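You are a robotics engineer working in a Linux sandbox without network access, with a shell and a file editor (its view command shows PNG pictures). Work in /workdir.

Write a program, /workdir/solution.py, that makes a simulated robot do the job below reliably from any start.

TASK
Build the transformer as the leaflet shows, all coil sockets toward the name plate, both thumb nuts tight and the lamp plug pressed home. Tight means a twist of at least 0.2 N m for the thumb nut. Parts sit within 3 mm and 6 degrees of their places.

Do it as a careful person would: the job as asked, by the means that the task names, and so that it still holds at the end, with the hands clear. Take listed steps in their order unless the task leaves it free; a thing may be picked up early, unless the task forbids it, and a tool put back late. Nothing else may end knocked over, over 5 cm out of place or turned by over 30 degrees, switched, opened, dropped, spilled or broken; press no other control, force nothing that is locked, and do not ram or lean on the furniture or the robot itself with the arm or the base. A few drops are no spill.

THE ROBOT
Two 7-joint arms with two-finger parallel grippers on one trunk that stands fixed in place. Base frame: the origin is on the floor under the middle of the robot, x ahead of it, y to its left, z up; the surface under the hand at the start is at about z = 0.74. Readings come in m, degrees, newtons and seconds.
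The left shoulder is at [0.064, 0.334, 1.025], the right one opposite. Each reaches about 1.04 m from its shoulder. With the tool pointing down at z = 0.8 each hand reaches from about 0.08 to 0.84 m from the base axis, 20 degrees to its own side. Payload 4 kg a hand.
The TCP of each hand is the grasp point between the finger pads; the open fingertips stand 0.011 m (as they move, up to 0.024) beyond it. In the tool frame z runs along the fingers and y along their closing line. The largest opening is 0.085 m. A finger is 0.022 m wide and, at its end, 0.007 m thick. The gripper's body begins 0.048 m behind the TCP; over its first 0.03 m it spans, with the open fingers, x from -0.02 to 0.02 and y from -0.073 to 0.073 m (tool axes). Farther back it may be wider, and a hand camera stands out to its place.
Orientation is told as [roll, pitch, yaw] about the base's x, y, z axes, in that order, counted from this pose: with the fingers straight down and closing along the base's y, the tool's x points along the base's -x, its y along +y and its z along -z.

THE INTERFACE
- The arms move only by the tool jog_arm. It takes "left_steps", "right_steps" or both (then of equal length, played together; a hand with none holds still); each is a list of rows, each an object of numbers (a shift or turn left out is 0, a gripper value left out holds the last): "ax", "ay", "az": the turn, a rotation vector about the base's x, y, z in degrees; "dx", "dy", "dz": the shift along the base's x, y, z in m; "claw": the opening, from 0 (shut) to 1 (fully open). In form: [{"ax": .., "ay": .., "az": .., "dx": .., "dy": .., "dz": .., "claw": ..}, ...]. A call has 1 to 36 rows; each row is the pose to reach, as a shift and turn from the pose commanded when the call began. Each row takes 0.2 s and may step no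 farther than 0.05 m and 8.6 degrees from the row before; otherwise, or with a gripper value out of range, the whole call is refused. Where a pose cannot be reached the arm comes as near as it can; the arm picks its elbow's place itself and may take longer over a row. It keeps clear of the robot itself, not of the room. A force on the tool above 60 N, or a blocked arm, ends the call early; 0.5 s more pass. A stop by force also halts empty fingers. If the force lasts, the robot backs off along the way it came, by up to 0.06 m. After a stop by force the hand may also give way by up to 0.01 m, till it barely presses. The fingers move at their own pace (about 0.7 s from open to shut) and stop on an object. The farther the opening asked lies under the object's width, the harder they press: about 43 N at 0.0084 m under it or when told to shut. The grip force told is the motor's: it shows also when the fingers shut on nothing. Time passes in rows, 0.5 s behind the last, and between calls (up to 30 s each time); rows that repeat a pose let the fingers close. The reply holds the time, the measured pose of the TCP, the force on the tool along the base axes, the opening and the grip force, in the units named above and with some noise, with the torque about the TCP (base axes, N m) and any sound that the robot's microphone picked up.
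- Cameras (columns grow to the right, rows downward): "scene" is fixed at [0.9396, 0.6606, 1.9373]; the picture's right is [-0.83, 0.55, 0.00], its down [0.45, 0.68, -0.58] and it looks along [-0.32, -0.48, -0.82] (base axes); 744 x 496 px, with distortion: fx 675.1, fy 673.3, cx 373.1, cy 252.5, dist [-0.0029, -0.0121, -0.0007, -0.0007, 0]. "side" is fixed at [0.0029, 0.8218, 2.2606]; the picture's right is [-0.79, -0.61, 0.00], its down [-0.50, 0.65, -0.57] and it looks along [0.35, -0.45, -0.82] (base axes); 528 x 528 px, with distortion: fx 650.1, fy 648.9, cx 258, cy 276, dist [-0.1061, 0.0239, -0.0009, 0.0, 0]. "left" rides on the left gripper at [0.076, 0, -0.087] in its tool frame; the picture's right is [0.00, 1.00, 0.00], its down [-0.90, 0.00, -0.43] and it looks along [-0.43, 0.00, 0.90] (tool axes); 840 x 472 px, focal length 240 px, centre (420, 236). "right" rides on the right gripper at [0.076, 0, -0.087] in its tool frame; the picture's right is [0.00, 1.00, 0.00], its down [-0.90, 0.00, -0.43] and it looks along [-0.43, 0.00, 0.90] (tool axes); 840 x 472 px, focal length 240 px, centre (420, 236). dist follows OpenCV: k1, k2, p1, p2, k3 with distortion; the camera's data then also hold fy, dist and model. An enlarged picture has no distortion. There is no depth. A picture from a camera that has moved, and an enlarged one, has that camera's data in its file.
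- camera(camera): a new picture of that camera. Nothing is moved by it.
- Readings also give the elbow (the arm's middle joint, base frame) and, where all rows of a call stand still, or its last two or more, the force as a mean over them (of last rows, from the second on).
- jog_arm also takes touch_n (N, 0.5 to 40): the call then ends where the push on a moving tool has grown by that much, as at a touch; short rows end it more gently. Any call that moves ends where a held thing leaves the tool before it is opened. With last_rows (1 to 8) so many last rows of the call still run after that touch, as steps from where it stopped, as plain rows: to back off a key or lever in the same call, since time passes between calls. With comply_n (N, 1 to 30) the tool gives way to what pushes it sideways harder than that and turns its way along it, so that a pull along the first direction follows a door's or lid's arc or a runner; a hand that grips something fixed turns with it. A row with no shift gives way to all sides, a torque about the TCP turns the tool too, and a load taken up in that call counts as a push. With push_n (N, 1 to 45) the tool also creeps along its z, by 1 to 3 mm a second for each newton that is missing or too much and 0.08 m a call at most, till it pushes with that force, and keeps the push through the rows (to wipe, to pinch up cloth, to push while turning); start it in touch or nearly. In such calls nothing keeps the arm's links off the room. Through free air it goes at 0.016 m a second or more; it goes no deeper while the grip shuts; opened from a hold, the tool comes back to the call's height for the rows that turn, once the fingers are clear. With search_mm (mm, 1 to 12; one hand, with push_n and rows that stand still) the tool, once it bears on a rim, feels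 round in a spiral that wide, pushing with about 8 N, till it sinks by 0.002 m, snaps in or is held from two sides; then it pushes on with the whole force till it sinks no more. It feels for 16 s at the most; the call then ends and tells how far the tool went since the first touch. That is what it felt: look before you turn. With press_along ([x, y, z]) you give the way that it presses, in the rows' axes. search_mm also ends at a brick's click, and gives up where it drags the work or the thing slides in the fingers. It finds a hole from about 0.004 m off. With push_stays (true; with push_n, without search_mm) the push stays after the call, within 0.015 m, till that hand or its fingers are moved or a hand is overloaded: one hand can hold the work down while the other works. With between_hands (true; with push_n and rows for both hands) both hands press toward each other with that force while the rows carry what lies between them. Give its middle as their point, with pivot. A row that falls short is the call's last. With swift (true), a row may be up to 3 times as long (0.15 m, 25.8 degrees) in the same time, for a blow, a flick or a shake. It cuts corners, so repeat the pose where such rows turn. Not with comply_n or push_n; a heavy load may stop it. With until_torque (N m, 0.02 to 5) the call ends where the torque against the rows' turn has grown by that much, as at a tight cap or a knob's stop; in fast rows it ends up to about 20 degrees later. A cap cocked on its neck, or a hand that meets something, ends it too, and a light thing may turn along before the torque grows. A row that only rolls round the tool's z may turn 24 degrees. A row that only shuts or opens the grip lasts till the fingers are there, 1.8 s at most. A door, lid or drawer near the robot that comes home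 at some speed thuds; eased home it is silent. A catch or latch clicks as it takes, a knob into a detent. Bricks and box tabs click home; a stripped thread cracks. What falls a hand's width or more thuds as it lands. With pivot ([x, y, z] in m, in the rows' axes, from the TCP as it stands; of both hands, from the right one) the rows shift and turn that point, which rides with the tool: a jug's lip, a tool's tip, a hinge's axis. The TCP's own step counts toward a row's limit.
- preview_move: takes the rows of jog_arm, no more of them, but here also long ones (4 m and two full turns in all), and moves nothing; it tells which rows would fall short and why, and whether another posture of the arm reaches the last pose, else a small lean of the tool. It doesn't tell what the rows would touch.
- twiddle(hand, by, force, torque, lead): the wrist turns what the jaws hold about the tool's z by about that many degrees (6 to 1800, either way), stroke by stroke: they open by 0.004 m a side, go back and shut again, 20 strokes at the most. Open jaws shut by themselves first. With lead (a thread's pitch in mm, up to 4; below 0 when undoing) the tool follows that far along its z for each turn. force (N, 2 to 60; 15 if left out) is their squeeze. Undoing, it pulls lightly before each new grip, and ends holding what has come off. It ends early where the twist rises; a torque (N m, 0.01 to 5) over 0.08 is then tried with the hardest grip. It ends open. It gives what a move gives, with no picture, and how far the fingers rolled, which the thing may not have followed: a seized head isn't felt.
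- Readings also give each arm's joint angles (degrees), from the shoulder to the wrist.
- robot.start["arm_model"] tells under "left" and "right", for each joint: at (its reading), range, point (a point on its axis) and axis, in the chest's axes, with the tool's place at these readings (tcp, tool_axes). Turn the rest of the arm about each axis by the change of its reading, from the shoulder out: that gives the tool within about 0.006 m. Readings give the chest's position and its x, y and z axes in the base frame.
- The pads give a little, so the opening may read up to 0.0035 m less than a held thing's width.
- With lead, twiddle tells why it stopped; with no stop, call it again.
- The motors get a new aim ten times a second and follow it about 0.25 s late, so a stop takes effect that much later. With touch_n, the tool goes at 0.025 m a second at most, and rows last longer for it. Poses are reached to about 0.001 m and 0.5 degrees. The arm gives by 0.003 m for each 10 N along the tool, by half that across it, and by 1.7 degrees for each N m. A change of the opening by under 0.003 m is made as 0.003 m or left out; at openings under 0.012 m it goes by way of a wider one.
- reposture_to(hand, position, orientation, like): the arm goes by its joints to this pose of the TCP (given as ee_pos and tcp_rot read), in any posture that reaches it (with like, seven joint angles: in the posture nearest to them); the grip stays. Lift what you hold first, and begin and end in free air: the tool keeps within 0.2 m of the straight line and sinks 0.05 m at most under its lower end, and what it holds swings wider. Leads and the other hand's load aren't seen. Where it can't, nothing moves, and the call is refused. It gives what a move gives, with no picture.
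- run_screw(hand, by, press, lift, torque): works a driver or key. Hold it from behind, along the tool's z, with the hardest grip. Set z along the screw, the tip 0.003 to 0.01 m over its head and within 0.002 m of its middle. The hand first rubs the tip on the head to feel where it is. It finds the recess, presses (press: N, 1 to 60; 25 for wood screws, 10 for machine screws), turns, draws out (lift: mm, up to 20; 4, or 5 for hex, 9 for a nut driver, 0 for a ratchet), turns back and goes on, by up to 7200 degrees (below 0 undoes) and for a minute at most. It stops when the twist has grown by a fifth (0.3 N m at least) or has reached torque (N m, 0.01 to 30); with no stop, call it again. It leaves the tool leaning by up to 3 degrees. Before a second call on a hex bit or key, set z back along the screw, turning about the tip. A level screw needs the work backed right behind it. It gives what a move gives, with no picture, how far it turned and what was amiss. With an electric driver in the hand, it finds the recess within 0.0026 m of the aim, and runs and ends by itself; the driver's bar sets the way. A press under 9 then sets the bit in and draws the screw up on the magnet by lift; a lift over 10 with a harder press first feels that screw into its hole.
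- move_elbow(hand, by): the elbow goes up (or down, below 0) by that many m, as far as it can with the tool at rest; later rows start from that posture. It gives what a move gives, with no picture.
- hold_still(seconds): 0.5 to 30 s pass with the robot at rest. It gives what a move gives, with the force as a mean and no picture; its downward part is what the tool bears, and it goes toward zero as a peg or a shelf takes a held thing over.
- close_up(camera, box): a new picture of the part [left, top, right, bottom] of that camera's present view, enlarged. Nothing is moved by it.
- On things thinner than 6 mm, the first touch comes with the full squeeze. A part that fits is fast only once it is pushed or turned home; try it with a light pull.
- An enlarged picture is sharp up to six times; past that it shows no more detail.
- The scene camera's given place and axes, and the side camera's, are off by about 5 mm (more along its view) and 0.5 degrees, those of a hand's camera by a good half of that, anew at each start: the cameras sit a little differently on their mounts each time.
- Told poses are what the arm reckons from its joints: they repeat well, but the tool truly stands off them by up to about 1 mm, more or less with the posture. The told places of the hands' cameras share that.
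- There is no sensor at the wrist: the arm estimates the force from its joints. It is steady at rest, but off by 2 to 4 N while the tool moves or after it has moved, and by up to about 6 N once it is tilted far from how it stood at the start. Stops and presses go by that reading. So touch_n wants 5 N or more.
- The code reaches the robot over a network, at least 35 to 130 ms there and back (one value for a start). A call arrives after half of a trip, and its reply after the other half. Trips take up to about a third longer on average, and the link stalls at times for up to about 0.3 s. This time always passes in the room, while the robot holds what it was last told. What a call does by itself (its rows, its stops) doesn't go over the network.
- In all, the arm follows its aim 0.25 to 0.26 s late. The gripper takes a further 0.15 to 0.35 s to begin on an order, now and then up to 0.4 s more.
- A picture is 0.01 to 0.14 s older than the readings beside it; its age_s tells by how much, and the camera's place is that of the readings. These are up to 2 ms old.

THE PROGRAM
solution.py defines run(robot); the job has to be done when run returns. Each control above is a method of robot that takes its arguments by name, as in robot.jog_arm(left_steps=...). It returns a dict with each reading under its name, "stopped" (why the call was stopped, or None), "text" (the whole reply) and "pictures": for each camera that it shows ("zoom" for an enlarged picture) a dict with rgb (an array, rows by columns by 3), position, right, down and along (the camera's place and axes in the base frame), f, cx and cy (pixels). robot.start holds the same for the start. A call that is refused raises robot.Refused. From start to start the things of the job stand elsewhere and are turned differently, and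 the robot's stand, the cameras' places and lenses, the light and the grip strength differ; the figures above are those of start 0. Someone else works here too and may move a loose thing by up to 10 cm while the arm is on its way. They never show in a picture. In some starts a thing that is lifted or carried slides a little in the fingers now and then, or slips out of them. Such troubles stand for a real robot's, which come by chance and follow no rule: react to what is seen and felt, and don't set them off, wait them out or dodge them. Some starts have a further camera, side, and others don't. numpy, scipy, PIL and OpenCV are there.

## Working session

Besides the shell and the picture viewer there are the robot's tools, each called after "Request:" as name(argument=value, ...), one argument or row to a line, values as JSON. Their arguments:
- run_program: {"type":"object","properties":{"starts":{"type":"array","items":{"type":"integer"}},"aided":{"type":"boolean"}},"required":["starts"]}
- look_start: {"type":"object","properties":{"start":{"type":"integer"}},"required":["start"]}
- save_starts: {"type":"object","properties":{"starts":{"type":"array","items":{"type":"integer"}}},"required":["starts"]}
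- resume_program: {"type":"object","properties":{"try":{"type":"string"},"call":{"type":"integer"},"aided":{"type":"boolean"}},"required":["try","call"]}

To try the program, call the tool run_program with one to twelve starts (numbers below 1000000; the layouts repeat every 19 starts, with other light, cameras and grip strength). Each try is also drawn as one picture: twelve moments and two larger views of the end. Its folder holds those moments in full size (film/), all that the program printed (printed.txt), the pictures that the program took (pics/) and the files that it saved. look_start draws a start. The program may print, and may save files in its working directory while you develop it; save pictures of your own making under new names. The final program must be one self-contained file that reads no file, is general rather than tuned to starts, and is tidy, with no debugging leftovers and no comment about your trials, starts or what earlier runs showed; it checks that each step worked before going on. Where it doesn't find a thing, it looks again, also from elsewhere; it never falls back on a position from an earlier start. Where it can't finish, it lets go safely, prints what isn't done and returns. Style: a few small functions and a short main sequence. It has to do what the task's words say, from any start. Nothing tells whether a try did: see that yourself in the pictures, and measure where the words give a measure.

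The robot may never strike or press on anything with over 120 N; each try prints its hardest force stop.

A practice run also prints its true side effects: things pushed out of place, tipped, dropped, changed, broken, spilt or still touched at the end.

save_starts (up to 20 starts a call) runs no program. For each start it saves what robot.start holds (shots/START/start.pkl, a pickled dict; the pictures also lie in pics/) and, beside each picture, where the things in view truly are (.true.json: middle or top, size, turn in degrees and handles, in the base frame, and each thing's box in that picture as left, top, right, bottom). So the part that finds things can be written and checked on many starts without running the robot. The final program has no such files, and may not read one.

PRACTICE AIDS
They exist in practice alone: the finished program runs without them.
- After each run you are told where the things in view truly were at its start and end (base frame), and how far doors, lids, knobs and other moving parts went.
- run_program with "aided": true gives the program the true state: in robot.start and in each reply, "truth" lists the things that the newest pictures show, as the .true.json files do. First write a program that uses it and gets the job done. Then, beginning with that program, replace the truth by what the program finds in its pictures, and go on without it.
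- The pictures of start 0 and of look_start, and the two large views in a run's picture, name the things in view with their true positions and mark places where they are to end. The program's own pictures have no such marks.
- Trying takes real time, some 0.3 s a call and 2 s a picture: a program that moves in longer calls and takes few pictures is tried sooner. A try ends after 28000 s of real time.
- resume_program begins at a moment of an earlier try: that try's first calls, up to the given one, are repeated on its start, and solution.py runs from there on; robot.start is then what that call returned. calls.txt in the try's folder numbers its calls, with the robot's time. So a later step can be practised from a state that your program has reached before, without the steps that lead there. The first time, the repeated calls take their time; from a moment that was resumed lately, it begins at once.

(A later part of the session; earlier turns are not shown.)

```bash
cd /workdir && ls && wc -l src/*.py dev/*.py && cat src/1_geometry.py src/2_kit.py
```

```text
dev
pics
runs
shots
solution.py
src
start0
   160 src/1_geometry.py
   114 src/2_kit.py
   230 src/3_vision.py
   134 src/4_arm.py
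   171 src/5_bench.py
    97 src/6_plan.py
   276 src/7_work.py
    93 dev/arm.py
    94 dev/arm_ns.py
    19 dev/chk.py
     9 dev/chk2.py
    34 dev/col.py
    13 dev/collect.py
     5 dev/ed.py
    23 dev/elb.py
    25 dev/ev1.py
    21 dev/ev2.py
    42 dev/fitbase.py
    21 dev/fitbase2.py
    33 dev/fitdev.py
    15 dev/fitpad.py
    41 dev/fitparts.py
   104 dev/geo.py
    47 dev/lib0.py
   102 dev/log.py
    13 dev/mont.py
    43 dev/pl.py
     8 dev/qs.py
    24 dev/replay.py
  1182 dev/sol.py
    35 dev/sv.py
    30 dev/t_drop.py
    34 dev/t_nut.py
     5 dev/t_six.py
     7 dev/t_stock.py
    15 dev/t_survey.py
     4 dev/topng.py
    45 dev/tri.py
     6 dev/truth.py
  3374 total
"""Builds the demountable transformer: core, three coils, yoke, clamp bar, two thumb nuts, lamp plug.

Things are found by colour in wide pictures of the hand cameras and measured by fitting their edges in
enlarged ones. Poses are 4x4 matrices in m, angles are in degrees, shapes are given in mm.
"""
from collections import namedtuple
from functools import lru_cache
from itertools import product

import cv2
import numpy as np
from scipy.ndimage import maximum_filter1d, uniform_filter1d
from scipy.spatial.transform import Rotation

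MM = 0.001
X, Y, Z = np.eye(3)


class Setback(Exception):
    """A step did not work out; it may be tried again."""


# ---------------------------------------------------------------- geometry

def frame(at=(0, 0, 0), turn=(0, 0, 0)):
    """A pose from a place and a rotation vector."""
    pose = np.eye(4)
    pose[:3, :3] = cv2.Rodrigues(np.radians(np.asarray(turn, float)))[0]
    pose[:3, 3] = at
    return pose


def inv(pose):
    return np.linalg.inv(pose)


def carry(pose, points):
    return np.asarray(points) @ pose[:3, :3].T + pose[:3, 3]


def raised(pose, by):
    return frame(by * Z) @ pose


def nudged(pose, by):
    """The pose shifted (mm) and turned about its own origin, both along the outer axes."""
    return frame(pose[:3, 3] + by[:3] * MM, by[3:6]) @ frame(-pose[:3, 3]) @ pose


def turn_of(pose):
    return Rotation.from_matrix(pose[:3, :3]).as_rotvec(degrees=True)


def apart(a, b):
    """Distance and angle between two poses."""
    return np.linalg.norm(a[:3, 3] - b[:3, 3]), np.linalg.norm(turn_of(inv(a) @ b))


def unit(v):
    return v / np.maximum(np.linalg.norm(v, axis=-1, keepdims=True), 1e-12)


def wrap(angle):
    return (angle + 180) % 360 - 180


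def heading(v):
    return np.degrees(np.arctan2(v[1], v[0]))


def box(x0, x1, y0, y1, z0, z1):
    """An upright prism: its outline counter-clockwise, its foot and its top."""
    (x0, x1), (y0, y1) = sorted((x0, x1)), sorted((y0, y1))
    return np.array([(x0, y0), (x1, y0), (x1, y1), (x0, y1)]) * MM, z0 * MM, z1 * MM


def rod(x, y, radius, z0, z1):
    angles = np.linspace(0, 2 * np.pi, 20, endpoint=False)
    return np.c_[x + radius * np.cos(angles), y + radius * np.sin(angles)] * MM, z0 * MM, z1 * MM


def prism_planes(outline, z0, z1):
    out = unit(np.roll(outline, -1, 0) - outline) @ [[0, -1], [1, 0]]
    return np.vstack([np.c_[out, np.zeros(len(out)), -(out * outline).sum(1)], [0, 0, -1, z0], [0, 0, 1, -z1]])


def prism_edges(outline, z0, z1, pitch, most):
    """Points along the edges of a prism, their directions, and the normals of their two faces."""
    normals, rows = prism_planes(outline, z0, z1)[:-2, :3], []
    for i, (corner, after) in enumerate(zip(outline, np.roll(outline, -1, 0))):
        lines = [((*corner, z1), (*after, z1), Z)]
        if z1 > z0:
            lines += [((*corner, z0), (*after, z0), -Z), ((*corner, z0), (*corner, z1), normals[i - 1])]
        for a, b, other in lines:
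            way = np.subtract(b, a)
            count = np.clip(round(np.linalg.norm(way) / pitch), 1, most)
            rows += [(a + way * (k + 0.5) / count, unit(way), normals[i], other) for k in range(count)]
    return np.array(rows).transpose(1, 0, 2)


class Shape:
    """Upright prisms: solids with crisp edges, flat marks on them, and bulk whose edges are too vague to fit.

    grain is the width (mm) of a pattern on its faces that must not be taken for edges, and most is how many
    points an edge may have, so that long edges don't outvote short ones.
    """

    def __init__(self, solids, marks=(), bulk=(), grain=0.4, most=16):
        prisms, self.grain = [*solids, *bulk], grain
        planes = [prism_planes(*prism) for prism in prisms]
        self.planes, self.firsts = np.vstack(planes), np.cumsum([0] + [len(p) for p in planes[:-1]])
        self.hulls = [np.array([(*c, z) for c in outline for z in (z0, z1)]) for outline, z0, z1 in prisms]
        self.skin = np.vstack(self.hulls + [prism_edges(*prism, 5 * MM, 99)[0] for prism in prisms if len(prism[0]) < 9]
                              + [np.linspace(h[0::2].mean(0), h[1::2].mean(0), 20) for h in self.hulls])
        self.low, self.high = self.skin.min(0), self.skin.max(0)
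        self.middle, self.radius = (self.low + self.high) / 2, np.linalg.norm(self.high - self.low) / 2
        edges = [self.exposed(prism_edges(*prism, 1.5 * MM, most)) for prism in solids]
        edges += [prism_edges(*mark, 1.5 * MM, most) for mark in marks]
        self.points, self.tangents, self.side_a, self.side_b = np.hstack([np.zeros((4, 0, 3))] + edges)

    def exposed(self, edges):
        """Drops the edge points that lie flush with another prism or inside it."""
        points, _, a, b = edges
        filled = sum(self.distance(points + 0.2 * MM * side) < 0 for side in (a - b, b - a, a + b))
        return edges[:, (filled % 2 == 0) | ((a * b).sum(1) > 0.5) & (filled < 3)]

    def distance(self, points):
        heights = points @ self.planes[:, :3].T + self.planes[:, 3]
        return np.maximum.reduceat(heights, self.firsts, axis=1).min(1)

    def hides(self, points, eye):
        """Which points have this shape between them and the eye."""
        heights = points @ self.planes[:, :3].T + self.planes[:, 3] + 0.05 * MM
        slopes = (eye - points) @ self.planes[:, :3].T + 1e-12
        enter = np.maximum.reduceat(np.where(slopes < 0, -heights / slopes, 0), self.firsts, axis=1)
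        leave = np.minimum.reduceat(np.where(slopes > 0, -heights / slopes, 1), self.firsts, axis=1)
        return ((np.maximum(enter, 0) < leave) & (leave < 1)).any(1)

    def seen_from(self, eye):
        """The edge points in view; of a round wall only its outline counts."""
        rays = eye - self.points
        round_wall = (self.side_a * self.side_b).sum(1) > 0.5
        seen = ~round_wall | ((rays * self.side_a).sum(1) * (rays * self.side_b).sum(1) < 0)
        seen[seen] = ~self.hides(self.points[seen], eye)
        return seen


def clearance(shape, pose, things, table=0.0):
    """How near a shape comes to the table or any of the things (shape, pose), counted up to 0.04 m."""
    least = min(0.04, (shape.skin @ pose[2, :3]).min() + pose[2, 3] - table)
    for other, place in things:
        for a, b, between in ((shape, other, inv(place) @ pose), (other, shape, inv(pose) @ place)):
            middle = carry(between, a.middle)
            if np.linalg.norm(middle - np.clip(middle, b.low, b.high)) > a.radius + max(least, 0):
                break
            points = carry(between, a.skin)
            points = points[((points > b.low - least) & (points < b.high + least)).all(1)]
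            if len(points):
                least = min(least, b.distance(points).min())
    return least


# ---------------------------------------------------------------- the kit
# The base's origin is on the table between its studs, with the name plate toward -x. A part's axes
# are the base's when it is built in. Its rests are the ways in which it can lie, the usual one first;
# its twins are the turns that leave it looking the same.

Kind = namedtuple("Kind", "shape colour rests twins pinches", defaults=((), ()))
Step = namedtuple("Step", "kind seat slide proud", defaults=(0,))
BOTH = (-1, 1)
LEVEL, HALF_TURN = frame(), frame(turn=180 * Z)
ON_SIDE, ON_BACK, UPSIDE_DOWN = frame(turn=90 * X), frame(turn=90 * Y), frame(turn=180 * X)


def pinch(x, y, z, axis, width):
    """Where the jaws can take a part: the middle between them, their closing line and their opening."""
    return np.array([x, y, z]) * MM, axis, width * MM


def coil(colour, height, front, marks=()):
    shape = Shape([box(-24, 24, -24, 24, z, z + 2.3) for z in (0, height - 2.3)] + [box(-front, -24, -24, 24, 0, height)],
                  [box(-10.75, 10.75, -10.75, 10.75, height, height), *marks], [box(-24, 21, -21, 21, 2.3, height - 2.3)])
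    pinches = [pinch(12 - front / 2, 0, height / 2, X, 24 + front), pinch(-38 if marks else 0, 0, height / 2, Y, 48)]
    return Kind(shape, colour, [LEVEL, ON_SIDE, inv(ON_SIDE), ON_BACK, inv(ON_BACK), UPSIDE_DOWN], [LEVEL], pinches)


def base_shape():
    solids, marks = [box(-61, 47, -99, 99, 0, 12)], [box(-60, -45.7, -60, 60, 12.2, 12.2)]
    for s in BOTH:
        solids += [box(t * 12.2, t * 22.8, s * 20.1, s * 55.7, 12, 32) for t in BOTH]
        solids += [box(-10.4, 10.4, s * 45.4, s * 55.7, 12, 32), rod(0, s * 82, 5.4, 12, 104), rod(0, s * 82, 2.85, 104, 125)]
        marks += [rod(0, s * 112, 4.5, 7.7, 7.7)]
    return Shape(solids, marks, [box(-12, 12, -123, 123, 0, 4)], most=50)


BASE = Kind(base_shape(), "grey", [LEVEL], [LEVEL])
HOLDER = Kind(Shape([box(-20, 20, -30, 30, 0, 20)]), "tan", [LEVEL], [LEVEL, HALF_TURN])
LEAFLET = Shape([], bulk=[(np.array([(-0.005, 0), (0.19, 0), (0.125, 0.275)]), -0.22, 0.22)])  # its z lies level
CORE = Kind(Shape([box(-10, 10, -45, 45, 0, 20)] + [box(-10, 10, s * 25, s * 45, 20, 71) for s in BOTH],
                  [box(-9.7, 9.7, s * 26.2, s * 43.8, 72, 72) for s in BOTH], grain=1.3),
            "dark", [LEVEL, ON_BACK], [LEVEL, HALF_TURN],
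            [pinch(0, 0, 16, X, 20)] + [pinch(0, s * 35, 40, Y, 20) for s in BOTH])
RED, GREEN = coil("red", 48, 31), coil("green", 24, 31)
YELLOW = coil("yellow", 24, 52, [rod(-40, s * 9.5, 4.3, 24.3, 24.3) for s in BOTH])
YOKE = Kind(Shape([box(-10, 10, -45, 45, 0, 20)], grain=1.3), "dark", [LEVEL], [LEVEL, HALF_TURN], [pinch(0, 0, 12, X, 20)])
BAR = Kind(Shape([box(-11, 11, -95, 95, 0, 10)], [rod(0, s * 82, 3.85, 10, 10) for s in BOTH]),
           "light", [LEVEL], [LEVEL, HALF_TURN], [pinch(0, y, 5, X, 22) for y in (0, 25, -25)])
NUT = Kind(Shape([rod(0, 0, 12.4, 4.2, 14), rod(0, 0, 8, 0, 4.2)], [rod(0, 0, 3.4, z, z) for z in (0, 14)]), "dark",
           [LEVEL, ON_BACK, UPSIDE_DOWN], [frame(turn=angle * Z) for angle in range(0, 360, 30)],
           [pinch(0, 0, 11, frame(turn=angle * Z)[:3, 0], 26) for angle in range(0, 180, 30)])
PLUG = Kind(Shape([box(-8.7, 8.7, -18.9, 18.9, 0, 20)] + [rod(0, s * 9.5, 1.9, -14.5, 0) for s in BOTH],
                  bulk=[rod(0, 0, 5.5, 20, 35)]),
            "light", [inv(ON_BACK), ON_SIDE], [LEVEL, HALF_TURN], [pinch(0, 0, 14, Y, 38)])

# In the leaflet's order: each part's seat (mm from the base's origin), how far it slides to get there,
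# and how much of that is left to screwing or pressing.
STEPS = {
    "core": Step(CORE, (0, 0, 12), 20),
    "red coil": Step(RED, (0, 35, 32), 52),
    "green coil": Step(GREEN, (0, -35, 32), 52),
    "yellow coil": Step(YELLOW, (0, -35, 56), 28),
    "yoke": Step(YOKE, (0, 0, 84), 0),
    "clamp bar": Step(BAR, (0, 0, 104), 22),
    "left nut": Step(NUT, (0, 82, 114), 12, 6),
    "right nut": Step(NUT, (0, -82, 114), 12, 6),
    "lamp plug": Step(PLUG, (-40, -35, 80), 15, 9),
}


def seat_of(name):
    return frame(np.array(STEPS[name].seat) * MM)


def lying(shape, rest, at, yaw):
    """The pose of a shape that rests on the table with its middle over a point of it."""
    centred = frame(turn=yaw * Z) @ rest @ frame(-shape.middle)
    return frame(at - carry(centred, shape.skin)[:, 2].min() * Z) @ centred


# ---------------------------------------------------------------- the hand, in its tool frame

OPEN = 0.085
DOWN = frame(turn=180 * Y)
CAMERA = frame((0.07635, 0, -0.08675), -25.55 * Y) @ frame(turn=90 * Z)
PAD_AXES = frame(turn=90 * X)
PAD_OUTLINE = np.array([(-11, -26.3), (11, -26.3), (11, 7), (9.8, 9.8), (7, 11), (-7, 11), (-9.8, 9.8), (-11, 7)]) * MM
PADS = Shape([(PAD_OUTLINE, 42.65 * MM, 49.25 * MM), (PAD_OUTLINE, -49.25 * MM, -42.65 * MM)], most=30)


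def tool(at, yaw=0.0, pitch=0.0):
    """A pose of the hand: fingers down, pitched about their closing line, then turned about the upright."""
    return frame(at, yaw * Z) @ frame(turn=pitch * Y) @ DOWN


def fingertip(gap):
    """How far the fingertips stand beyond the TCP; they swing forward as they close."""
    return np.sqrt(0.0575**2 - (gap / 2 - 0.0055)**2) - 0.033


@lru_cache(None)
def hand_shape(gap_mm):
    tip, half = fingertip(gap_mm * MM) / MM, gap_mm / 2
    bulk = [box(-20, 20, -73, 73, -100, -48), box(-41, 41, -41, 41, -300, -100), box(-61, -30, -18, 18, -136, -88),
            box(40, 108, -16, 16, -135, -88), box(40, 92, -46, 46, -190, -140)]
    for s in BOTH:
        bulk += [box(-7, 7, s * half, s * (half + 7), tip - 4, tip), box(-11, 11, s * half, s * (half + 7), tip - 40, tip - 3),
                 box(-8, 8, s * (half + 6), s * (half + 15), tip - 42, tip - 6),
                 box(-17, 17, s * half, s * (half + 32), tip - 55, tip - 38),
                 box(-20, 20, s * min(half, 12), s * max(half + 32, 56), -50, tip - 53)]
    return Shape([], bulk=bulk)


def hand(gap):
    return hand_shape(round(min(gap, OPEN) / MM))
```

```bash
cd /workdir && cat src/3_vision.py src/4_arm.py
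```

```text
# ---------------------------------------------------------------- measuring by edges

Sight = namedtuple("Sight", "view shape place covers")
TICK = 0.1


def camera_pose(picture):
    pose = frame(picture["position"])
    pose[:3, :3] = Rotation.from_matrix(np.c_[picture["right"], picture["down"], picture["along"]]).as_matrix()
    return pose


class View:
    """A picture of a hand's camera, with the true pose of that camera and of the hand."""

    def __init__(self, picture, mount, gap):
        self.rgb, self.f = np.asarray(picture["rgb"], np.float32), picture["f"]
        self.centre = np.array([picture["cx"], picture["cy"]]) - 0.5
        self.hand = camera_pose(picture) @ inv(CAMERA)
        self.pose = self.hand @ mount
        self.fingers = (hand(gap), self.hand)
        shade = cv2.GaussianBlur(np.log(self.rgb + 25), (0, 0), 0.8)
        self.tone = 2 * shade - shade.mean(2, keepdims=True)

    def pixels(self, points):
        local = carry(inv(self.pose), points)
        return self.f * local[..., :2] / np.maximum(local[..., 2:], 0.01) + self.centre

    def on_level(self, pixels, z):
        """Where the rays through these pixels meet a level plane."""
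        rays = np.concatenate([(pixels - self.centre) / self.f, np.ones_like(pixels[..., :1])], -1) @ self.pose[:3, :3].T
        return self.pose[:3, 3] + rays * (z - self.pose[2, 3]) / np.minimum(rays[..., 2:], -1e-3)


def trace(sight, x, reach):
    """For each edge point in view: how it moves across its edge with x (mm), and the picture's edges around it."""
    view, shape, place, covers = sight
    pose, eye = place(x), view.pose[:3, 3]
    seen = np.flatnonzero(shape.seen_from(carry(inv(pose), eye)))
    for cover, at in covers:
        seen = seen[~cover.hides(carry(inv(at) @ pose, shape.points[seen]), carry(inv(at), eye))]
    spots = view.pixels(carry(pose, shape.points[seen]))
    inside = ((spots > 4) & (spots < np.array(view.rgb.shape[1::-1]) - 5)).all(1)
    points, tangents, spots = shape.points[seen[inside]], shape.tangents[seen[inside]], spots[inside]
    ticks = np.arange(-reach, reach + TICK / 2, TICK)
    if not len(points):
        return np.zeros((0, len(x))), np.zeros((0, len(ticks)))
    along = unit(view.pixels(carry(pose, points + 0.1 * MM * tangents)) - spots)
    across, scale = along @ [[0, -1], [1, 0]], view.f * MM / carry(inv(view.pose) @ pose, points)[:, 2:]
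    slopes = np.array([((view.pixels(carry(place(x + 0.01 * e), points)) - spots) * across / scale).sum(1) / 0.01
                       for e in np.eye(len(x))]).T
    width = round(max(shape.grain, 1.5 / np.median(scale)) / TICK)
    offsets = (np.arange(len(ticks) + 2 * width - 1) - width + 0.5) * TICK - reach
    lines = spots[:, None] + (across * scale)[:, None] * offsets[:, None]
    profiles = sum(cv2.remap(view.tone, (lines + aside * (along * scale)[:, None]).astype(np.float32), None,
                             cv2.INTER_LINEAR, borderMode=cv2.BORDER_REPLICATE) for aside in (-0.5, 0, 0.5)) / 3
    sums = np.pad(np.cumsum(profiles, 1), ((0, 0), (1, 0), (0, 0)))
    steps = np.linalg.norm(sums[:, 2 * width:] - 2 * sums[:, width:-width] + sums[:, :-2 * width], axis=2) / width
    peaks = steps == maximum_filter1d(steps, 2 * (width // 2) + 1, axis=1)
    peaks[:, [0, -1]] = False
    return slopes, peaks * steps**2 / (steps**2 + 0.15**2)


def gather(sights, x, reach):
    slopes, ridges = zip(*(trace(sight, x, reach) for sight in sights))
    return np.vstack(slopes), np.vstack(ridges)


def search(sights, x, spread):
    """The x near the given one that puts most edge points on edges of the pictures."""
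    reach = 12
    slopes, ridges = gather(sights, x, reach)
    if len(slopes) < 20:
        return x
    keep = slice(None, None, 1 + len(slopes) // 350)
    slopes, ridges, random = slopes[keep], ridges[keep], np.random.default_rng(0)
    blur = int(np.clip(np.median(np.linalg.norm(slopes * spread, axis=1)) / 8, 0.2, 0.6) / TICK) * 2 + 1
    ridges = np.pad(uniform_filter1d(maximum_filter1d(ridges, blur, axis=1), blur, axis=1), ((0, 0), (1, 1)))
    tries = random.normal(size=(4000, len(x))) * spread
    for scatter in (0.25, 0.1, 0.04, 0):
        ticks = np.clip(np.rint((tries @ slopes.T + reach) / TICK).astype(int) + 1, 0, ridges.shape[1] - 1)
        scores = ridges[np.arange(len(slopes)), ticks].mean(1) - 0.003 * ((tries / spread)**2).sum(1)
        best = tries[np.argsort(-scores)[:40]]
        tries = np.vstack([best, np.repeat(best, 25, 0) + random.normal(size=(1000, len(x))) * spread * scatter])
    return x + best[0]


def settle(sights, x, spread, slacks=(0.6, 0.4, 0.25, 0.2)):
    """Pulls the edge points onto the nearest edges; gives x and the share of the points that lie on one."""
    for slack in slacks:
        reach = round(3 * slack, 1)
        slopes, ridges = gather(sights, x, reach)
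        if len(slopes) < 20:
            return x, 0.0
        ticks = np.arange(ridges.shape[1]) * TICK - reach
        pulls = ridges * np.exp(-0.5 * (ticks / slack)**2)
        weights = pulls.max(1) * 8 * len(sights) / len(slopes) / 0.1**2
        x = x + np.linalg.solve(slopes.T * weights @ slopes + np.diag(1 / spread**2),
                                slopes.T @ (weights * ticks[pulls.argmax(1)]) - x / spread**2)
    return x, ridges[:, abs(ticks) < 0.35].max(1).mean()


def fit(sights, spread):
    """Finds the x that lays the shapes' edges on the pictures', starting from 0 with this spread."""
    spread = np.asarray(spread, float)
    found = search(sights, search(sights, 0 * spread, spread), np.minimum(spread, spread / 4 + 0.2))
    return max((settle(sights, x, spread) for x in (found, 0 * spread)), key=lambda result: result[1])


def fit_pose(view, shape, pose, spread, covers=(), axes=LEVEL):
    """Fits a shape whose pose is given in these axes, free to shift (mm) along and turn about them by the spread."""
    def moved(x):
        return nudged(pose @ frame(shape.middle), x) @ frame(-shape.middle)

    x, quality = fit([Sight(view, shape, lambda x: axes @ moved(x), [view.fingers, *covers])], spread)
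    return moved(x), quality


def best_fit(view, shape, guesses, spread, covers=()):
    return max((fit_pose(view, shape, guess, spread, covers) for guess in guesses), key=lambda result: result[1])


# ---------------------------------------------------------------- finding by colour

REGION = np.array([(0.03, 0, 0), (0.37, 0.53, 0)])  # middle and half size of the work area, from the base


def silhouette(view, things, corner=(0, 0), size=None):
    mask = np.zeros(view.rgb.shape[:2] if size is None else size, np.uint8)
    for shape, pose in things:
        for hull in shape.hulls:
            points = carry(pose, hull)
            if carry(inv(view.pose), points)[:, 2].min() > 0.01:
                outline = cv2.convexHull(np.rint((view.pixels(points) - corner) * 16).astype(np.int32))
                cv2.fillConvexPoly(mask, outline, 1, shift=4)
    return mask


def grown(mask, pixels):
    return cv2.dilate(mask.astype(np.uint8), np.ones((2 * pixels + 1,) * 2, np.uint8)) > 0


def open_table(view, base, things):
    """The pixels that show the table round the base, with neither the fingers nor these things before it."""
    rows, columns = view.rgb.shape[:2]
    points = view.on_level(np.dstack(np.mgrid[1.5:rows:4, 1.5:columns:4][::-1]), base[2, 3])
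    shut = (abs(points - base[:3, 3] - REGION[0]) > REGION[1])[..., :2].any(2)
    for shape, pose in [view.fingers, *things]:
        shut |= shape.hides(carry(inv(pose), points.reshape(-1, 3)), carry(inv(pose), view.pose[:3, 3])).reshape(shut.shape)
    return ~grown(cv2.resize(shut.astype(np.uint8), (columns, rows), interpolation=cv2.INTER_NEAREST), 3)


def colour_masks(view, area):
    """Sorts the pixels of an area by colour; midway between the blue mat and the wood counts as neutral."""
    shade = np.log(cv2.GaussianBlur(view.rgb, (0, 0), 0.7) + 3)
    table = shade[area & (abs(shade @ [-0.5, 1, -0.5]) < 0.15)]
    warmth = table @ [1, 0, -1]
    cold, warm = np.percentile(warmth, [5, 85])
    shade -= (np.median(table[warmth < cold + 0.15], 0) + np.median(table[abs(warmth - warm) < 0.15], 0)) / 2
    warmth, green, light = shade @ [1, 0, -1], shade @ [-0.5, 1, -0.5], shade.mean(2)
    neutral, copper = (warmth > -0.25) & (warmth < 0.22) & (abs(green) < 0.15), (warmth > 0.95) & (green < 0.15)
    masks = {"red": (warmth > 0.4) & (green < -0.2), "green": (warmth < 0.3) & (green > 0.2),
             "yellow": (warmth > 0.6) & (green > 0.2), "light": neutral & (light > 0.12),
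             "tan": (warmth > 0.58) & (warmth < 1.1) & (abs(green - 0.06) < 0.1) & (light > -0.6),
             "grey": (warmth > -0.3) & (warmth < 0.22) & (abs(green) < 0.15),
             "dark": neutral & (light < 0.05) | (light < -0.55) & (abs(warmth - 0.25) < 0.5) & (abs(green) < 0.15)}
    for colour in ("red", "green", "yellow"):
        masks[colour] |= copper & grown(masks[colour], 12)
    return {colour: cv2.morphologyEx((mask & area).astype(np.uint8), cv2.MORPH_OPEN, np.ones((3, 3)))
            for colour, mask in masks.items()}


def match_outline(view, mask, blob, shape, pose):
    """Slides a shape's silhouette over a blob; gives how well it is filled and ringed by other colours, and where."""
    middle = carry(pose, shape.middle)
    spots = view.pixels(carry(pose, np.vstack(shape.hulls)))
    corner = np.floor(spots.min(0)) - 5
    size = (np.ceil(spots.max(0)) + 6 - corner).astype(int)
    inner = silhouette(view, [(shape, pose)], corner, size[::-1]) > 0
    inner &= ~grown(~inner, 1) | (np.indices(inner.shape).sum(0) % 2 == 0)
    ring = grown(inner, 4) & ~grown(inner, 1)
    low = blob[:2] - size // 2
    window = cv2.getRectSubPix(mask, tuple((blob[2:4] + size).tolist()), tuple((low + (blob[2:4] + size - 1) / 2).tolist()))
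    _, score, _, best = cv2.minMaxLoc(cv2.matchTemplate(window, np.float32(inner / inner.sum() - ring / ring.sum()), cv2.TM_CCORR))
    return score, frame(view.on_level(view.pixels(middle) + low + best - corner, middle[2]) - middle) @ pose


def spot(view, mask, kind, rest, table):
    """The poses (score, pose) at which a thing of this kind would explain a blob of its colour."""
    shape, found = kind.shape, []
    _, _, blobs, centres = cv2.connectedComponentsWithStats(mask)
    mask = np.pad(mask[1:-1, 1:-1], 1).astype(np.float32)
    yaws = np.arange(0, 360 / len(kind.twins) if abs(rest[2, 2]) > 0.5 else 360, 7.5)
    for blob, centre in zip(blobs[1:], centres[1:]):
        at = view.on_level(centre, lying(shape, rest, table * Z, 0)[2] @ [*shape.middle, 1]) * [1, 1, 0] + table * Z
        if 0.3 < blob[4] / max(1, silhouette(view, [(shape, lying(shape, rest, at, 0))]).sum()) < 8:
            found.append(max((match_outline(view, mask, blob, shape, lying(shape, rest, at, yaw)) for yaw in yaws),
                             key=lambda match: match[0]))
    return found


def agreement(looks, kind, pose):
    """How well a thing at this pose is filled by its colour and ringed by others, in all these pictures."""
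    counts = np.zeros(4)
    for view, area, masks in looks:
        inner = silhouette(view, [(kind.shape, pose)]) > 0
        parts = inner & area, grown(inner, 4) & ~grown(inner, 1) & area
        counts += [masks[kind.colour][part].sum() for part in parts] + [part.sum() for part in parts]
    return counts[0] / (counts[2] + 30) - counts[1] / (counts[3] + 30)


def sheet_foot(view, mask, table):
    """The length and the pose of the edge that a large light sheet turns to the robot."""
    outlines = cv2.findContours(mask, cv2.RETR_EXTERNAL, cv2.CHAIN_APPROX_SIMPLE)[0]
    sheets = cv2.drawContours(np.zeros_like(mask), outlines, -1, 1, cv2.FILLED)
    sheets = cv2.findNonZero(cv2.morphologyEx(sheets, cv2.MORPH_OPEN, np.ones((25, 25))))
    if sheets is None:
        return 0, None
    corners = view.on_level(cv2.convexHull(sheets)[:, 0].astype(float), table)
    lines = [frame(a, (heading(b - a) - 90) * Z) for a, b in zip(corners, np.roll(corners, -1, 0))]
    line = max(lines, key=lambda line: line[0, 0] > 0.9 and np.ptp(along_foot(line, corners)))
    ends = along_foot(line, corners)
    return np.ptp(ends) * (line[0, 0] > 0.9), line @ frame((ends.min() + ends.max()) / 2 * Y, 90 * X)


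def along_foot(line, corners):
    local = carry(inv(line), corners)
    return local[local[:, 0] < 0.012, 1]


# ---------------------------------------------------------------- the arms

UPPER_ARM, FOREARM, WRIST = 0.421, 0.314, 0.3095
SPAN = UPPER_ARM + FOREARM - 0.006
TABLE = 0.74


class Arm:
    def __init__(self, robot, name, side):
        self.robot, self.name, self.side, self.state = robot, name, side, robot.start
        self.shoulder = np.add(robot.start["chest position"], robot.start["arm_model"][name]["point"][1])
        self.wide = robot.start["pictures"][name]
        self.bias = (camera_pose(self.wide) @ inv(CAMERA))[:3, 3] - self.read("ee_pos")
        self.mount = CAMERA
        self.base = frame((0.6, 0, TABLE))  # where this arm reckons the transformer's base; at first only where to look
        self.home = tool((0.3, 0.46 * side, TABLE + 0.31), 180)

    def read(self, key):
        return np.array(self.state[f"{self.name}_{key}"], float)

    @property
    def pose(self):
        turn = Rotation.from_euler("xyz", self.read("tcp_rot"), degrees=True).as_rotvec(degrees=True)
        return frame(self.read("ee_pos") + self.bias, turn) @ DOWN

    @property
    def gap(self):
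        return float(self.read("finger_gap"))

    @property
    def parked(self):
        return apart(self.pose, self.home)[0] < 0.02

    def grips(self, width):
        return self.read("finger_force") > 8 and -0.004 < self.gap - width < 0.002

    def to_wrist(self, pose):
        return carry(pose, -WRIST * Z) - self.shoulder

    def posture(self, pose):
        """The joint angles for a pose, with the elbow up."""
        line = self.to_wrist(pose)
        span = np.clip(np.linalg.norm(line), 0.2, SPAN)
        elbow = np.arccos((span**2 - UPPER_ARM**2 - FOREARM**2) / (2 * UPPER_ARM * FOREARM))
        lift, elbow = np.degrees([np.arccos(unit(line)[2]) - np.arcsin(FOREARM * np.sin(elbow) / span), elbow])
        wrist = inv(frame(turn=heading(line) * Z) @ frame(turn=(lift + elbow) * Y)) @ pose
        roll, bend, spin = heading(wrist[:2, 2]), np.degrees(np.arccos(wrist[2, 2])), -heading(wrist[2, :2])
        return np.array([-self.side * heading(line), lift, 0, elbow, self.side * roll, bend, self.side * spin])

    def leeway(self, point):
        """How far a point stays inside the work area on this arm's side; beyond it there may be a wall."""
        return REGION[1, 1] - self.side * (point[1] - self.base[1, 3])

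    def reaches(self, pose):
        line, (roll, bend, spin) = self.to_wrist(pose), abs(self.posture(pose)[4:])
        return (0.28 < np.linalg.norm(line) < SPAN and self.leeway(self.shoulder + line) > 0
                and roll < 110 and 15 < bend < 112 and spin < 168)

    def drawn_in(self, pose):
        """The pose, moved level toward the shoulder as far as needed to be within reach."""
        line = self.to_wrist(pose)
        excess = np.linalg.norm(line[:2]) - np.sqrt(SPAN**2 - line[2]**2)
        return frame(-max(excess, 0) * unit(line * [1, 1, 0])) @ pose

    def line(self, start, goal, step=0.04):
        """Poses on the straight way to the goal, turning the way round that the wrist can take."""
        ends = []
        for pose in (start, goal):
            yaw, outward = heading(pose[:, 1]) - 90, heading(self.to_wrist(pose))
            lean = turn_of(inv(tool(pose[:3, 3], yaw)) @ pose)
            ends.append(np.r_[pose[:3, 3], outward + wrap(yaw + 180 - outward) - 180, lean])
        change = ends[1] - ends[0]
        if abs(wrap(change[3])) < 20:
            change[3] = wrap(change[3])
        count = int(max(np.linalg.norm(change[:3]) / step, np.linalg.norm(change[3:]) / 7.5)) + 1
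        between = ends[0] + np.outer(np.arange(1, count + 1) / count, change)
        return [tool(p[:3], p[3]) @ frame(turn=p[4:]) for p in between]

    def call(self, control, **arguments):
        self.state = getattr(self.robot, control)(**arguments)
        return self.state["stopped"]

    def play(self, poses, gap=None, start=None, **options):
        """Plays poses as the rows of a call; tells why the robot stopped, if it did."""
        start, rows = self.pose if start is None else start, []
        for pose in poses:
            move = np.r_[pose[:3, 3] - start[:3, 3], turn_of(pose @ inv(start))]
            rows.append(dict(zip(("dx", "dy", "dz", "ax", "ay", "az"), move.tolist())))
            if gap is not None:
                rows[-1]["claw"] = float(np.clip(gap / OPEN, 0, 1))
        return self.call("jog_arm", **{self.name + "_steps": rows}, **options)

    def follow(self, poses, gap=None):
        """Goes through free air and makes sure that it got there.

        The elbow swings out as the hand turns: the less leeway it has, the shorter the calls, till it is raised again.
        """
        start, ahead, stopped = self.pose, poses + poses[-1:] * 3, None
        swing = 0.04 if max(pose[2, 2] for pose in poses) > -0.95 else 0.015
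        while ahead and not stopped:
            rows = ahead[:int(np.clip(self.leeway(self.read("elbow")) / swing, 2, 22))]
            stopped = self.play(rows, gap, start)
            start, ahead = rows[-1], ahead[len(rows):]
            if not stopped and len(ahead) > 3 and self.leeway(self.read("elbow")) < 2 * swing:
                stopped = self.call("move_elbow", hand=self.name, by=0.3)
        distance, angle = apart(self.pose, poses[-1])
        if stopped or distance > 0.006 or angle > 2.5:
            raise Setback(f"the {self.name} hand didn't get through: {stopped or 'it fell short'}")

    def go(self, goal, step=0.03):
        self.follow([self.drawn_in(pose) for pose in self.line(self.pose, goal, step)])

    def set_gap(self, gap):
        self.play([self.pose] * 4, gap)

    def straighten(self, goal):
        """Goes to a pose high in free air by the joints, so as to arrive with the elbow up."""
        angles = Rotation.from_matrix((goal @ DOWN)[:3, :3]).as_euler("xyz", degrees=True)
        self.call("reposture_to", hand=self.name, position=(goal[:3, 3] - self.bias).tolist(),
                  orientation=angles.tolist(), like=self.posture(goal).tolist())

    def look(self, points=None):
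        """A picture of this hand's camera, enlarged on these points if there are any."""
        if points is None:
            return View(self.robot.camera(camera=self.name)["pictures"][self.name], self.mount, self.gap)
        wide, local = self.wide, carry(inv(self.pose @ self.mount), points)
        size = np.array(wide["rgb"].shape[1::-1])
        spots = np.clip(wide["f"] * local[:, :2] / np.maximum(local[:, 2:], 0.01) + [wide["cx"], wide["cy"]], 0, size)
        half = size / 2 * np.clip(((np.ptp(spots, axis=0) + 30) / size).max(), 1 / 6, 0.8)
        middle = np.clip((spots.min(0) + spots.max(0)) / 2, half, size - half)
        reply = self.robot.close_up(camera=self.name, box=[int(edge) for edge in (*middle - half, *middle + half)])
        return View(reply["pictures"]["zoom"], self.mount, self.gap)
```

```bash
cd /workdir && cat src/5_bench.py src/6_plan.py
```

```text
# ---------------------------------------------------------------- the bench

MARGIN = 0.02


class Bench:
    """What is known of the table: what is built on the base, and where the other things lie."""

    def __init__(self, robot):
        self.arms = [Arm(robot, "left", 1), Arm(robot, "right", -1)]
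        self.built = {}  # poses in the base's axes
        self.loose = {}
        self.leaflet = self.holder = None
        self.held = None  # the name and the grasp of the part in a hand

    def standing(self, arm):
        """The base and what is built on it."""
        return [(BASE.shape, arm.base)] + [(STEPS[name].kind.shape, arm.base @ pose) for name, pose in self.built.items()]

    def things(self, arm, without=None):
        others = [(LEAFLET, self.leaflet), (HOLDER.shape, self.holder)]
        others += [(STEPS[name].kind.shape, pose) for name, pose in self.loose.items() if name != without]
        return self.standing(arm) + [(shape, pose) for shape, pose in others if pose is not None]

    def room(self, arm, pose, gap, load):
        """The free space round the hand and round its load, a list of (shape, pose in the hand)."""
        things = self.things(arm)
        return min(clearance(shape, pose @ hold, things, arm.base[2, 3]) for shape, hold in [(hand(gap), LEVEL), *load])

    def clear(self, arm, pose, gap=OPEN, load=()):
        """The pose, raised till the hand is well clear of everything."""
        while pose[2, 3] < arm.base[2, 3] + 0.45:
            lack = MARGIN - self.room(arm, arm.drawn_in(pose), gap, load)
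            if lack < 0:
                return arm.drawn_in(pose)
            pose = raised(pose, lack + 0.003)
        raise Setback(f"the {arm.name} hand has no room")

    def travel(self, arm, goal, gap=None, load=()):
        """Takes the hand up, over everything on the way and down to the goal; the other hand makes way first."""
        for other in self.arms:
            if other is not arm:
                self.park(other)
        self.cross(arm, goal, gap, load)

    def park(self, arm):
        if not arm.parked:
            self.cross(arm, arm.home, OPEN, ())

    def cross(self, arm, goal, gap, load):
        """Follows the straight way, raised wherever something is near it; a load stays low till it has to climb."""
        start = arm.pose
        way = [start] + arm.line(start, goal, 0.02)
        if load:
            way = [raised(pose, min(start[2, 3], goal[2, 3]) - pose[2, 3]) for pose in way]
        heights = maximum_filter1d([self.clear(arm, pose, max(gap or 0, arm.gap), load)[2, 3] for pose in way], 3)
        corners = [start] + [raised(pose, z - pose[2, 3]) for pose, z in zip(way, heights)] + [goal]
        arm.follow([arm.drawn_in(pose) for a, b in zip(corners, corners[1:]) for pose in arm.line(a, b, 0.025)], gap)


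def colour_looks(views, base, things):
    areas = [open_table(view, base, things) for view in views]
    return [(view, area, colour_masks(view, area)) for view, area in zip(views, areas) if area.sum() > 5000]


def sightings(looks, kind, table, fallen=False):
    """The places where a thing of this kind may lie, each with a score of up to 1."""
    return [((score + agreement(looks, kind, pose)) / 2 - 0.03 * (rest is not kind.rests[0]), pose)
            for view, _, masks in looks for rest in kind.rests[:None if fallen else 1]
            for score, pose in spot(view, masks[kind.colour], kind, rest, table)]


def overlook(bench, arm, aside=0.17):
    """Wide pictures of the near and the far half of the table on this arm's side."""
    views = []
    for ahead, pitch in ((0.46, 0), (0.66, 15)):
        bench.travel(arm, tool((ahead, aside * arm.side, arm.base[2, 3] + 0.3), 180, pitch), OPEN)
        views.append(arm.look())
    return views


def find_base(bench, arm, views):
    table = arm.base[2, 3]
    feet = [sheet_foot(view, masks["light"], table) for view, _, masks in colour_looks(views, arm.base, [])]
    length, leaflet = max(feet, key=lambda foot: foot[0])
    if length > (0.15 if bench.leaflet is None else 0.39):
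        bench.leaflet = leaflet
    found = sightings(colour_looks(views, arm.base, bench.things(arm)[1:]), BASE, table)
    score, pose = max(found, key=lambda sighting: sighting[0], default=(0, None))
    if score < 0.55:
        raise Setback("the base isn't seen")
    arm.base = pose


def calibrate(bench, arm):
    """Measures how the camera sits on the hand and where the base is, from the finger pads and the base."""
    shots = []
    for yaw in (90, -90):
        bench.travel(arm, tool(arm.base[:3, 3] + (-0.03, 0, 0.2), yaw), OPEN)
        shots += [(arm.look(carry(arm.pose @ PAD_AXES, PADS.skin)), PADS), (arm.look(carry(arm.base, BASE.shape.skin)), BASE.shape)]

    def sight(view, shape):
        def place(x):
            pose = view.hand @ PAD_AXES if shape is PADS else nudged(arm.base, x[6:])
            return view.pose @ inv(view.hand @ nudged(arm.mount, x[:6])) @ pose

        view.pose = view.hand @ arm.mount
        return Sight(view, shape, place, [] if shape is PADS else [view.fingers])

    def refine(some, spread):
        x, quality = fit([sight(*shot) for shot in some], spread)
        arm.mount, arm.base = nudged(arm.mount, x[:6]), nudged(arm.base, x[6:])
        return quality

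    refine(shots[::2], (4, 4, 4, 0.3, 0.3, 0.3) + (0.01,) * 6)
    arm.base = fit_pose(sight(*shots[1]).view, BASE.shape, arm.base, (7, 7, 2, 0.1, 0.1, 4))[0]
    if refine(shots, (1, 1, 1, 0.4, 0.4, 0.4, 2, 2, 2, 0.1, 0.1, 0.6)) < 0.3:
        raise Setback("the base can't be measured")


def find_parts(bench, arm, views, sought=None):
    """Shares out what the pictures show among the lamp's holder and the parts that are not yet built in.

    The sought part may have fallen over. It is the last to be given a place that suits another part just as well.
    """
    table, found = arm.base[2, 3], {}
    looks = colour_looks(views, arm.base, bench.standing(arm) + [(LEAFLET, bench.leaflet)] * (bench.leaflet is not None))
    kinds = {name: step.kind for name, step in STEPS.items() if name not in bench.built} | {"holder": HOLDER}
    offers = [(score - 0.001 * (name == sought), name, pose) for name, kind in kinds.items()
              for score, pose in sightings(looks, kind, table, name == sought)]
    for score, name, pose in sorted(offers, key=lambda offer: -offer[0]):
        taken = [(kinds[other].shape, place) for other, place in found.items()]
        if score > 0.4 and name not in found and clearance(kinds[name].shape, pose, taken) > -0.003:
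            found[name] = pose
    if not sought and "right nut" in found and "left nut" in found:
        found["right nut"], found["left nut"] = sorted((found["left nut"], found["right nut"]), key=lambda pose: pose[1, 3])
    bench.holder = found.pop("holder", bench.holder)
    bench.loose = found


def look_again(bench, sought, aside):
    arms = sorted(bench.arms, key=lambda arm: arm.parked)
    find_parts(bench, arms[0], [view for arm in arms for view in overlook(bench, arm, aside)], sought)


def base_as_seen(bench, arm, view, covers):
    """The base's pose by this picture of it and of what is built on it."""
    things = bench.standing(arm)

    def sight(shape, pose):
        others = [view.fingers, *covers] + [thing for thing in things if thing[0] is not shape]
        return Sight(view, shape, lambda x: nudged(arm.base, x) @ inv(arm.base) @ pose, others)

    return nudged(arm.base, fit([sight(*thing) for thing in things], (0.6, 0.6, 0.4, 0.08, 0.08, 0.15))[0])


def take_stock(bench):
    """Finds the base, sets both cameras by it, and finds the parts."""
    views = []
    for arm in bench.arms:
        arm.straighten(arm.home)
    for arm in bench.arms:
        own = overlook(bench, arm)
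        find_base(bench, arm, own)
        calibrate(bench, arm)
        for view in own:
            view.pose = view.hand @ arm.mount
        views += own
    find_parts(bench, arm, views)


# ---------------------------------------------------------------- choosing grasps

Grasp = namedtuple("Grasp", "arm pose hold width")  # the hand's pose, and the part's pose in the hand
BITE = 0.008  # how far the fingertips reach past a pinch
STEEP = -0.45  # the fingers must point down at least this much
TIPS_GAP = 0.012
# Styles of grasp: the pitch about the closing line, the lean out of the pads' plane, and the least height of the
# fingers over the table. The greater height clears the base's plate.
SQUARE = [(pitch, 0, 0.002) for pitch in (0, 10, -10, 20, -20, 30, -30, 45, -45, 60, -60)] + [(0, 0, 0.0135)]
LEANING = [(pitch, lean, floor) for pitch, _, floor in SQUARE for lean in (0, 8, -8, 16, -16)]


def grasps(bench, name, pose, styles):
    """The ways within reach to take a part that lies at this pose, the plainest first."""
    kind, found = STEPS[name].kind, []
    top = carry(pose, kind.shape.skin)[:, 2].max()
    for arm, (point, axis, width), turn in product(bench.arms, kind.pinches, (90, -90)):
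        line, table = pose[:3, :3] @ axis, arm.base[2, 3]
        for pitch, lean, floor in styles if abs(line[2]) < 0.3 else ():
            square, leant = (tool(carry(pose, point), heading(line) + turn, pitch) @ frame(turn=angle * X)
                             @ frame((BITE - fingertip(width)) * Z) for angle in (0, lean))
            lift = max(0, floor - clearance(hand(width), leant, [], table))
            at = raised(leant, lift)
            if lift < floor + 0.006 and top > table + floor + 0.003 and arm.reaches(at) and arm.reaches(raised(at, 0.03)):
                way, angle = apart(arm.pose, at)
                cost = abs(pitch) / 20 + abs(lean) / 4 + floor * 100 + (point is not kind.pinches[0][0] and kind is not NUT) + way + angle / 500
                found.append((cost, Grasp(arm, at, inv(raised(square, lift)) @ pose, width)))
    return [grasp for _, grasp in sorted(found, key=lambda entry: entry[0])]


def opening(bench, name, grasp, part, at):
    """How wide the hand can open round a part and on its way down to it; None if there is no room."""
    things = bench.things(grasp.arm, name) + [(STEPS[name].kind.shape, part)]
    for gap in (min(OPEN, grasp.width + 0.018), grasp.width + 0.008):
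        if all(clearance(hand(gap), raised(at, up), things) > (gap - grasp.width) / 8 for up in (0, 0.015, 0.04)):
            return gap


def can_put(bench, name, grasp, goal, slide=0):
    at = goal @ inv(grasp.hold)
    return (at[2, 2] < STEEP and grasp.arm.reaches(at) and grasp.arm.reaches(raised(at, slide * MM + 0.015))
            and clearance(hand(grasp.width), at, [], grasp.arm.base[2, 3]) > 0.001 and opening(bench, name, grasp, goal, at))


def seat_for(bench, name, grasp):
    """The part's pose in its seat, turned so that this grasp can put it there; None if it can't."""
    step, arm = STEPS[name], grasp.arm
    seats = [arm.base @ seat_of(name) @ twin for twin in step.kind.twins]
    for seat in sorted(seats, key=lambda seat: abs(arm.posture(seat @ inv(grasp.hold))[6])):
        if (step.kind is not NUT or grasp.hold[2, 2] < -0.995) and can_put(bench, name, grasp, seat, step.slide):
            return seat


def stages(bench, name, rest):
    """Poses on free spots before the base in which a part may be laid down, the nearest first."""
    base, shape = bench.arms[0].base, STEPS[name].kind.shape
    post = Shape([], bulk=[rod(0, 0, shape.radius / MM, 0, 60)])
    offsets = sorted(product(np.arange(-0.25, 0.01, 0.04), np.arange(-0.32, 0.33, 0.04)), key=lambda offset: np.hypot(*offset))
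    places = [base[:3, 3] + (*offset, 0) for offset in offsets]
    places = [at for at in places if clearance(post, frame(at), bench.things(bench.arms[0], name)) > 0.025]
    return [lying(shape, rest, at, yaw) for at in places[:12:2] for yaw in range(0, 360, 45)]


def plan(bench, name, pose, rests):
    """How to take a part and where to: its seat, or else a free spot and one of these rests that lead on to it."""
    for grasp in grasps(bench, name, pose, SQUARE):
        seat = seat_for(bench, name, grasp)
        if seat is not None and opening(bench, name, grasp, pose, grasp.pose):
            return grasp, seat
    for index, rest in enumerate(rests):
        spots = stages(bench, name, rest)
        leads_on = lru_cache(None)(lambda spot: plan(bench, name, spots[spot], rests[:index]))
        for grasp in grasps(bench, name, pose, LEANING):
            if (rest @ inv(grasp.hold))[2, 2] < STEEP and opening(bench, name, grasp, pose, grasp.pose):
                for spot, stage in enumerate(spots):
                    if can_put(bench, name, grasp, stage) and leads_on(spot):
                        return grasp, stage


def plan_drag(bench, name):
    """The arm, its pose with the fingertips on top of a part, and the shift that draws the part into the open."""
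    kind, pose = STEPS[name].kind, bench.loose[name]
    things = bench.things(bench.arms[0], name)
    top = carry(pose, kind.shape.middle) * [1, 1, 0] + carry(pose, kind.shape.skin)[:, 2].max() * Z

    def room(shape, at, shift):
        return [clearance(shape, frame(shift * share) @ at, things) for share in (0, 0.1, 0.3, 0.6, 1)]

    shift = max((frame(turn=angle * Z)[:3, 0] * 0.045 for angle in range(0, 360, 30)),
                key=lambda shift: np.prod(np.maximum(room(kind.shape, pose, shift)[1:], 0)))
    poses = [tool(top, yaw, pitch) @ frame(-fingertip(TIPS_GAP) * Z) for pitch in (0, 15, -15, 30, -30) for yaw in range(0, 360, 30)]
    for at, arm in product(poses, sorted(bench.arms, key=lambda arm: arm.parked)):
        if arm.reaches(at) and arm.reaches(frame(shift) @ at) and min(room(hand(TIPS_GAP), at, shift)) > 0.006:
            return arm, at, shift
    raise Setback(f"the {name} can't be taken as it lies")
```

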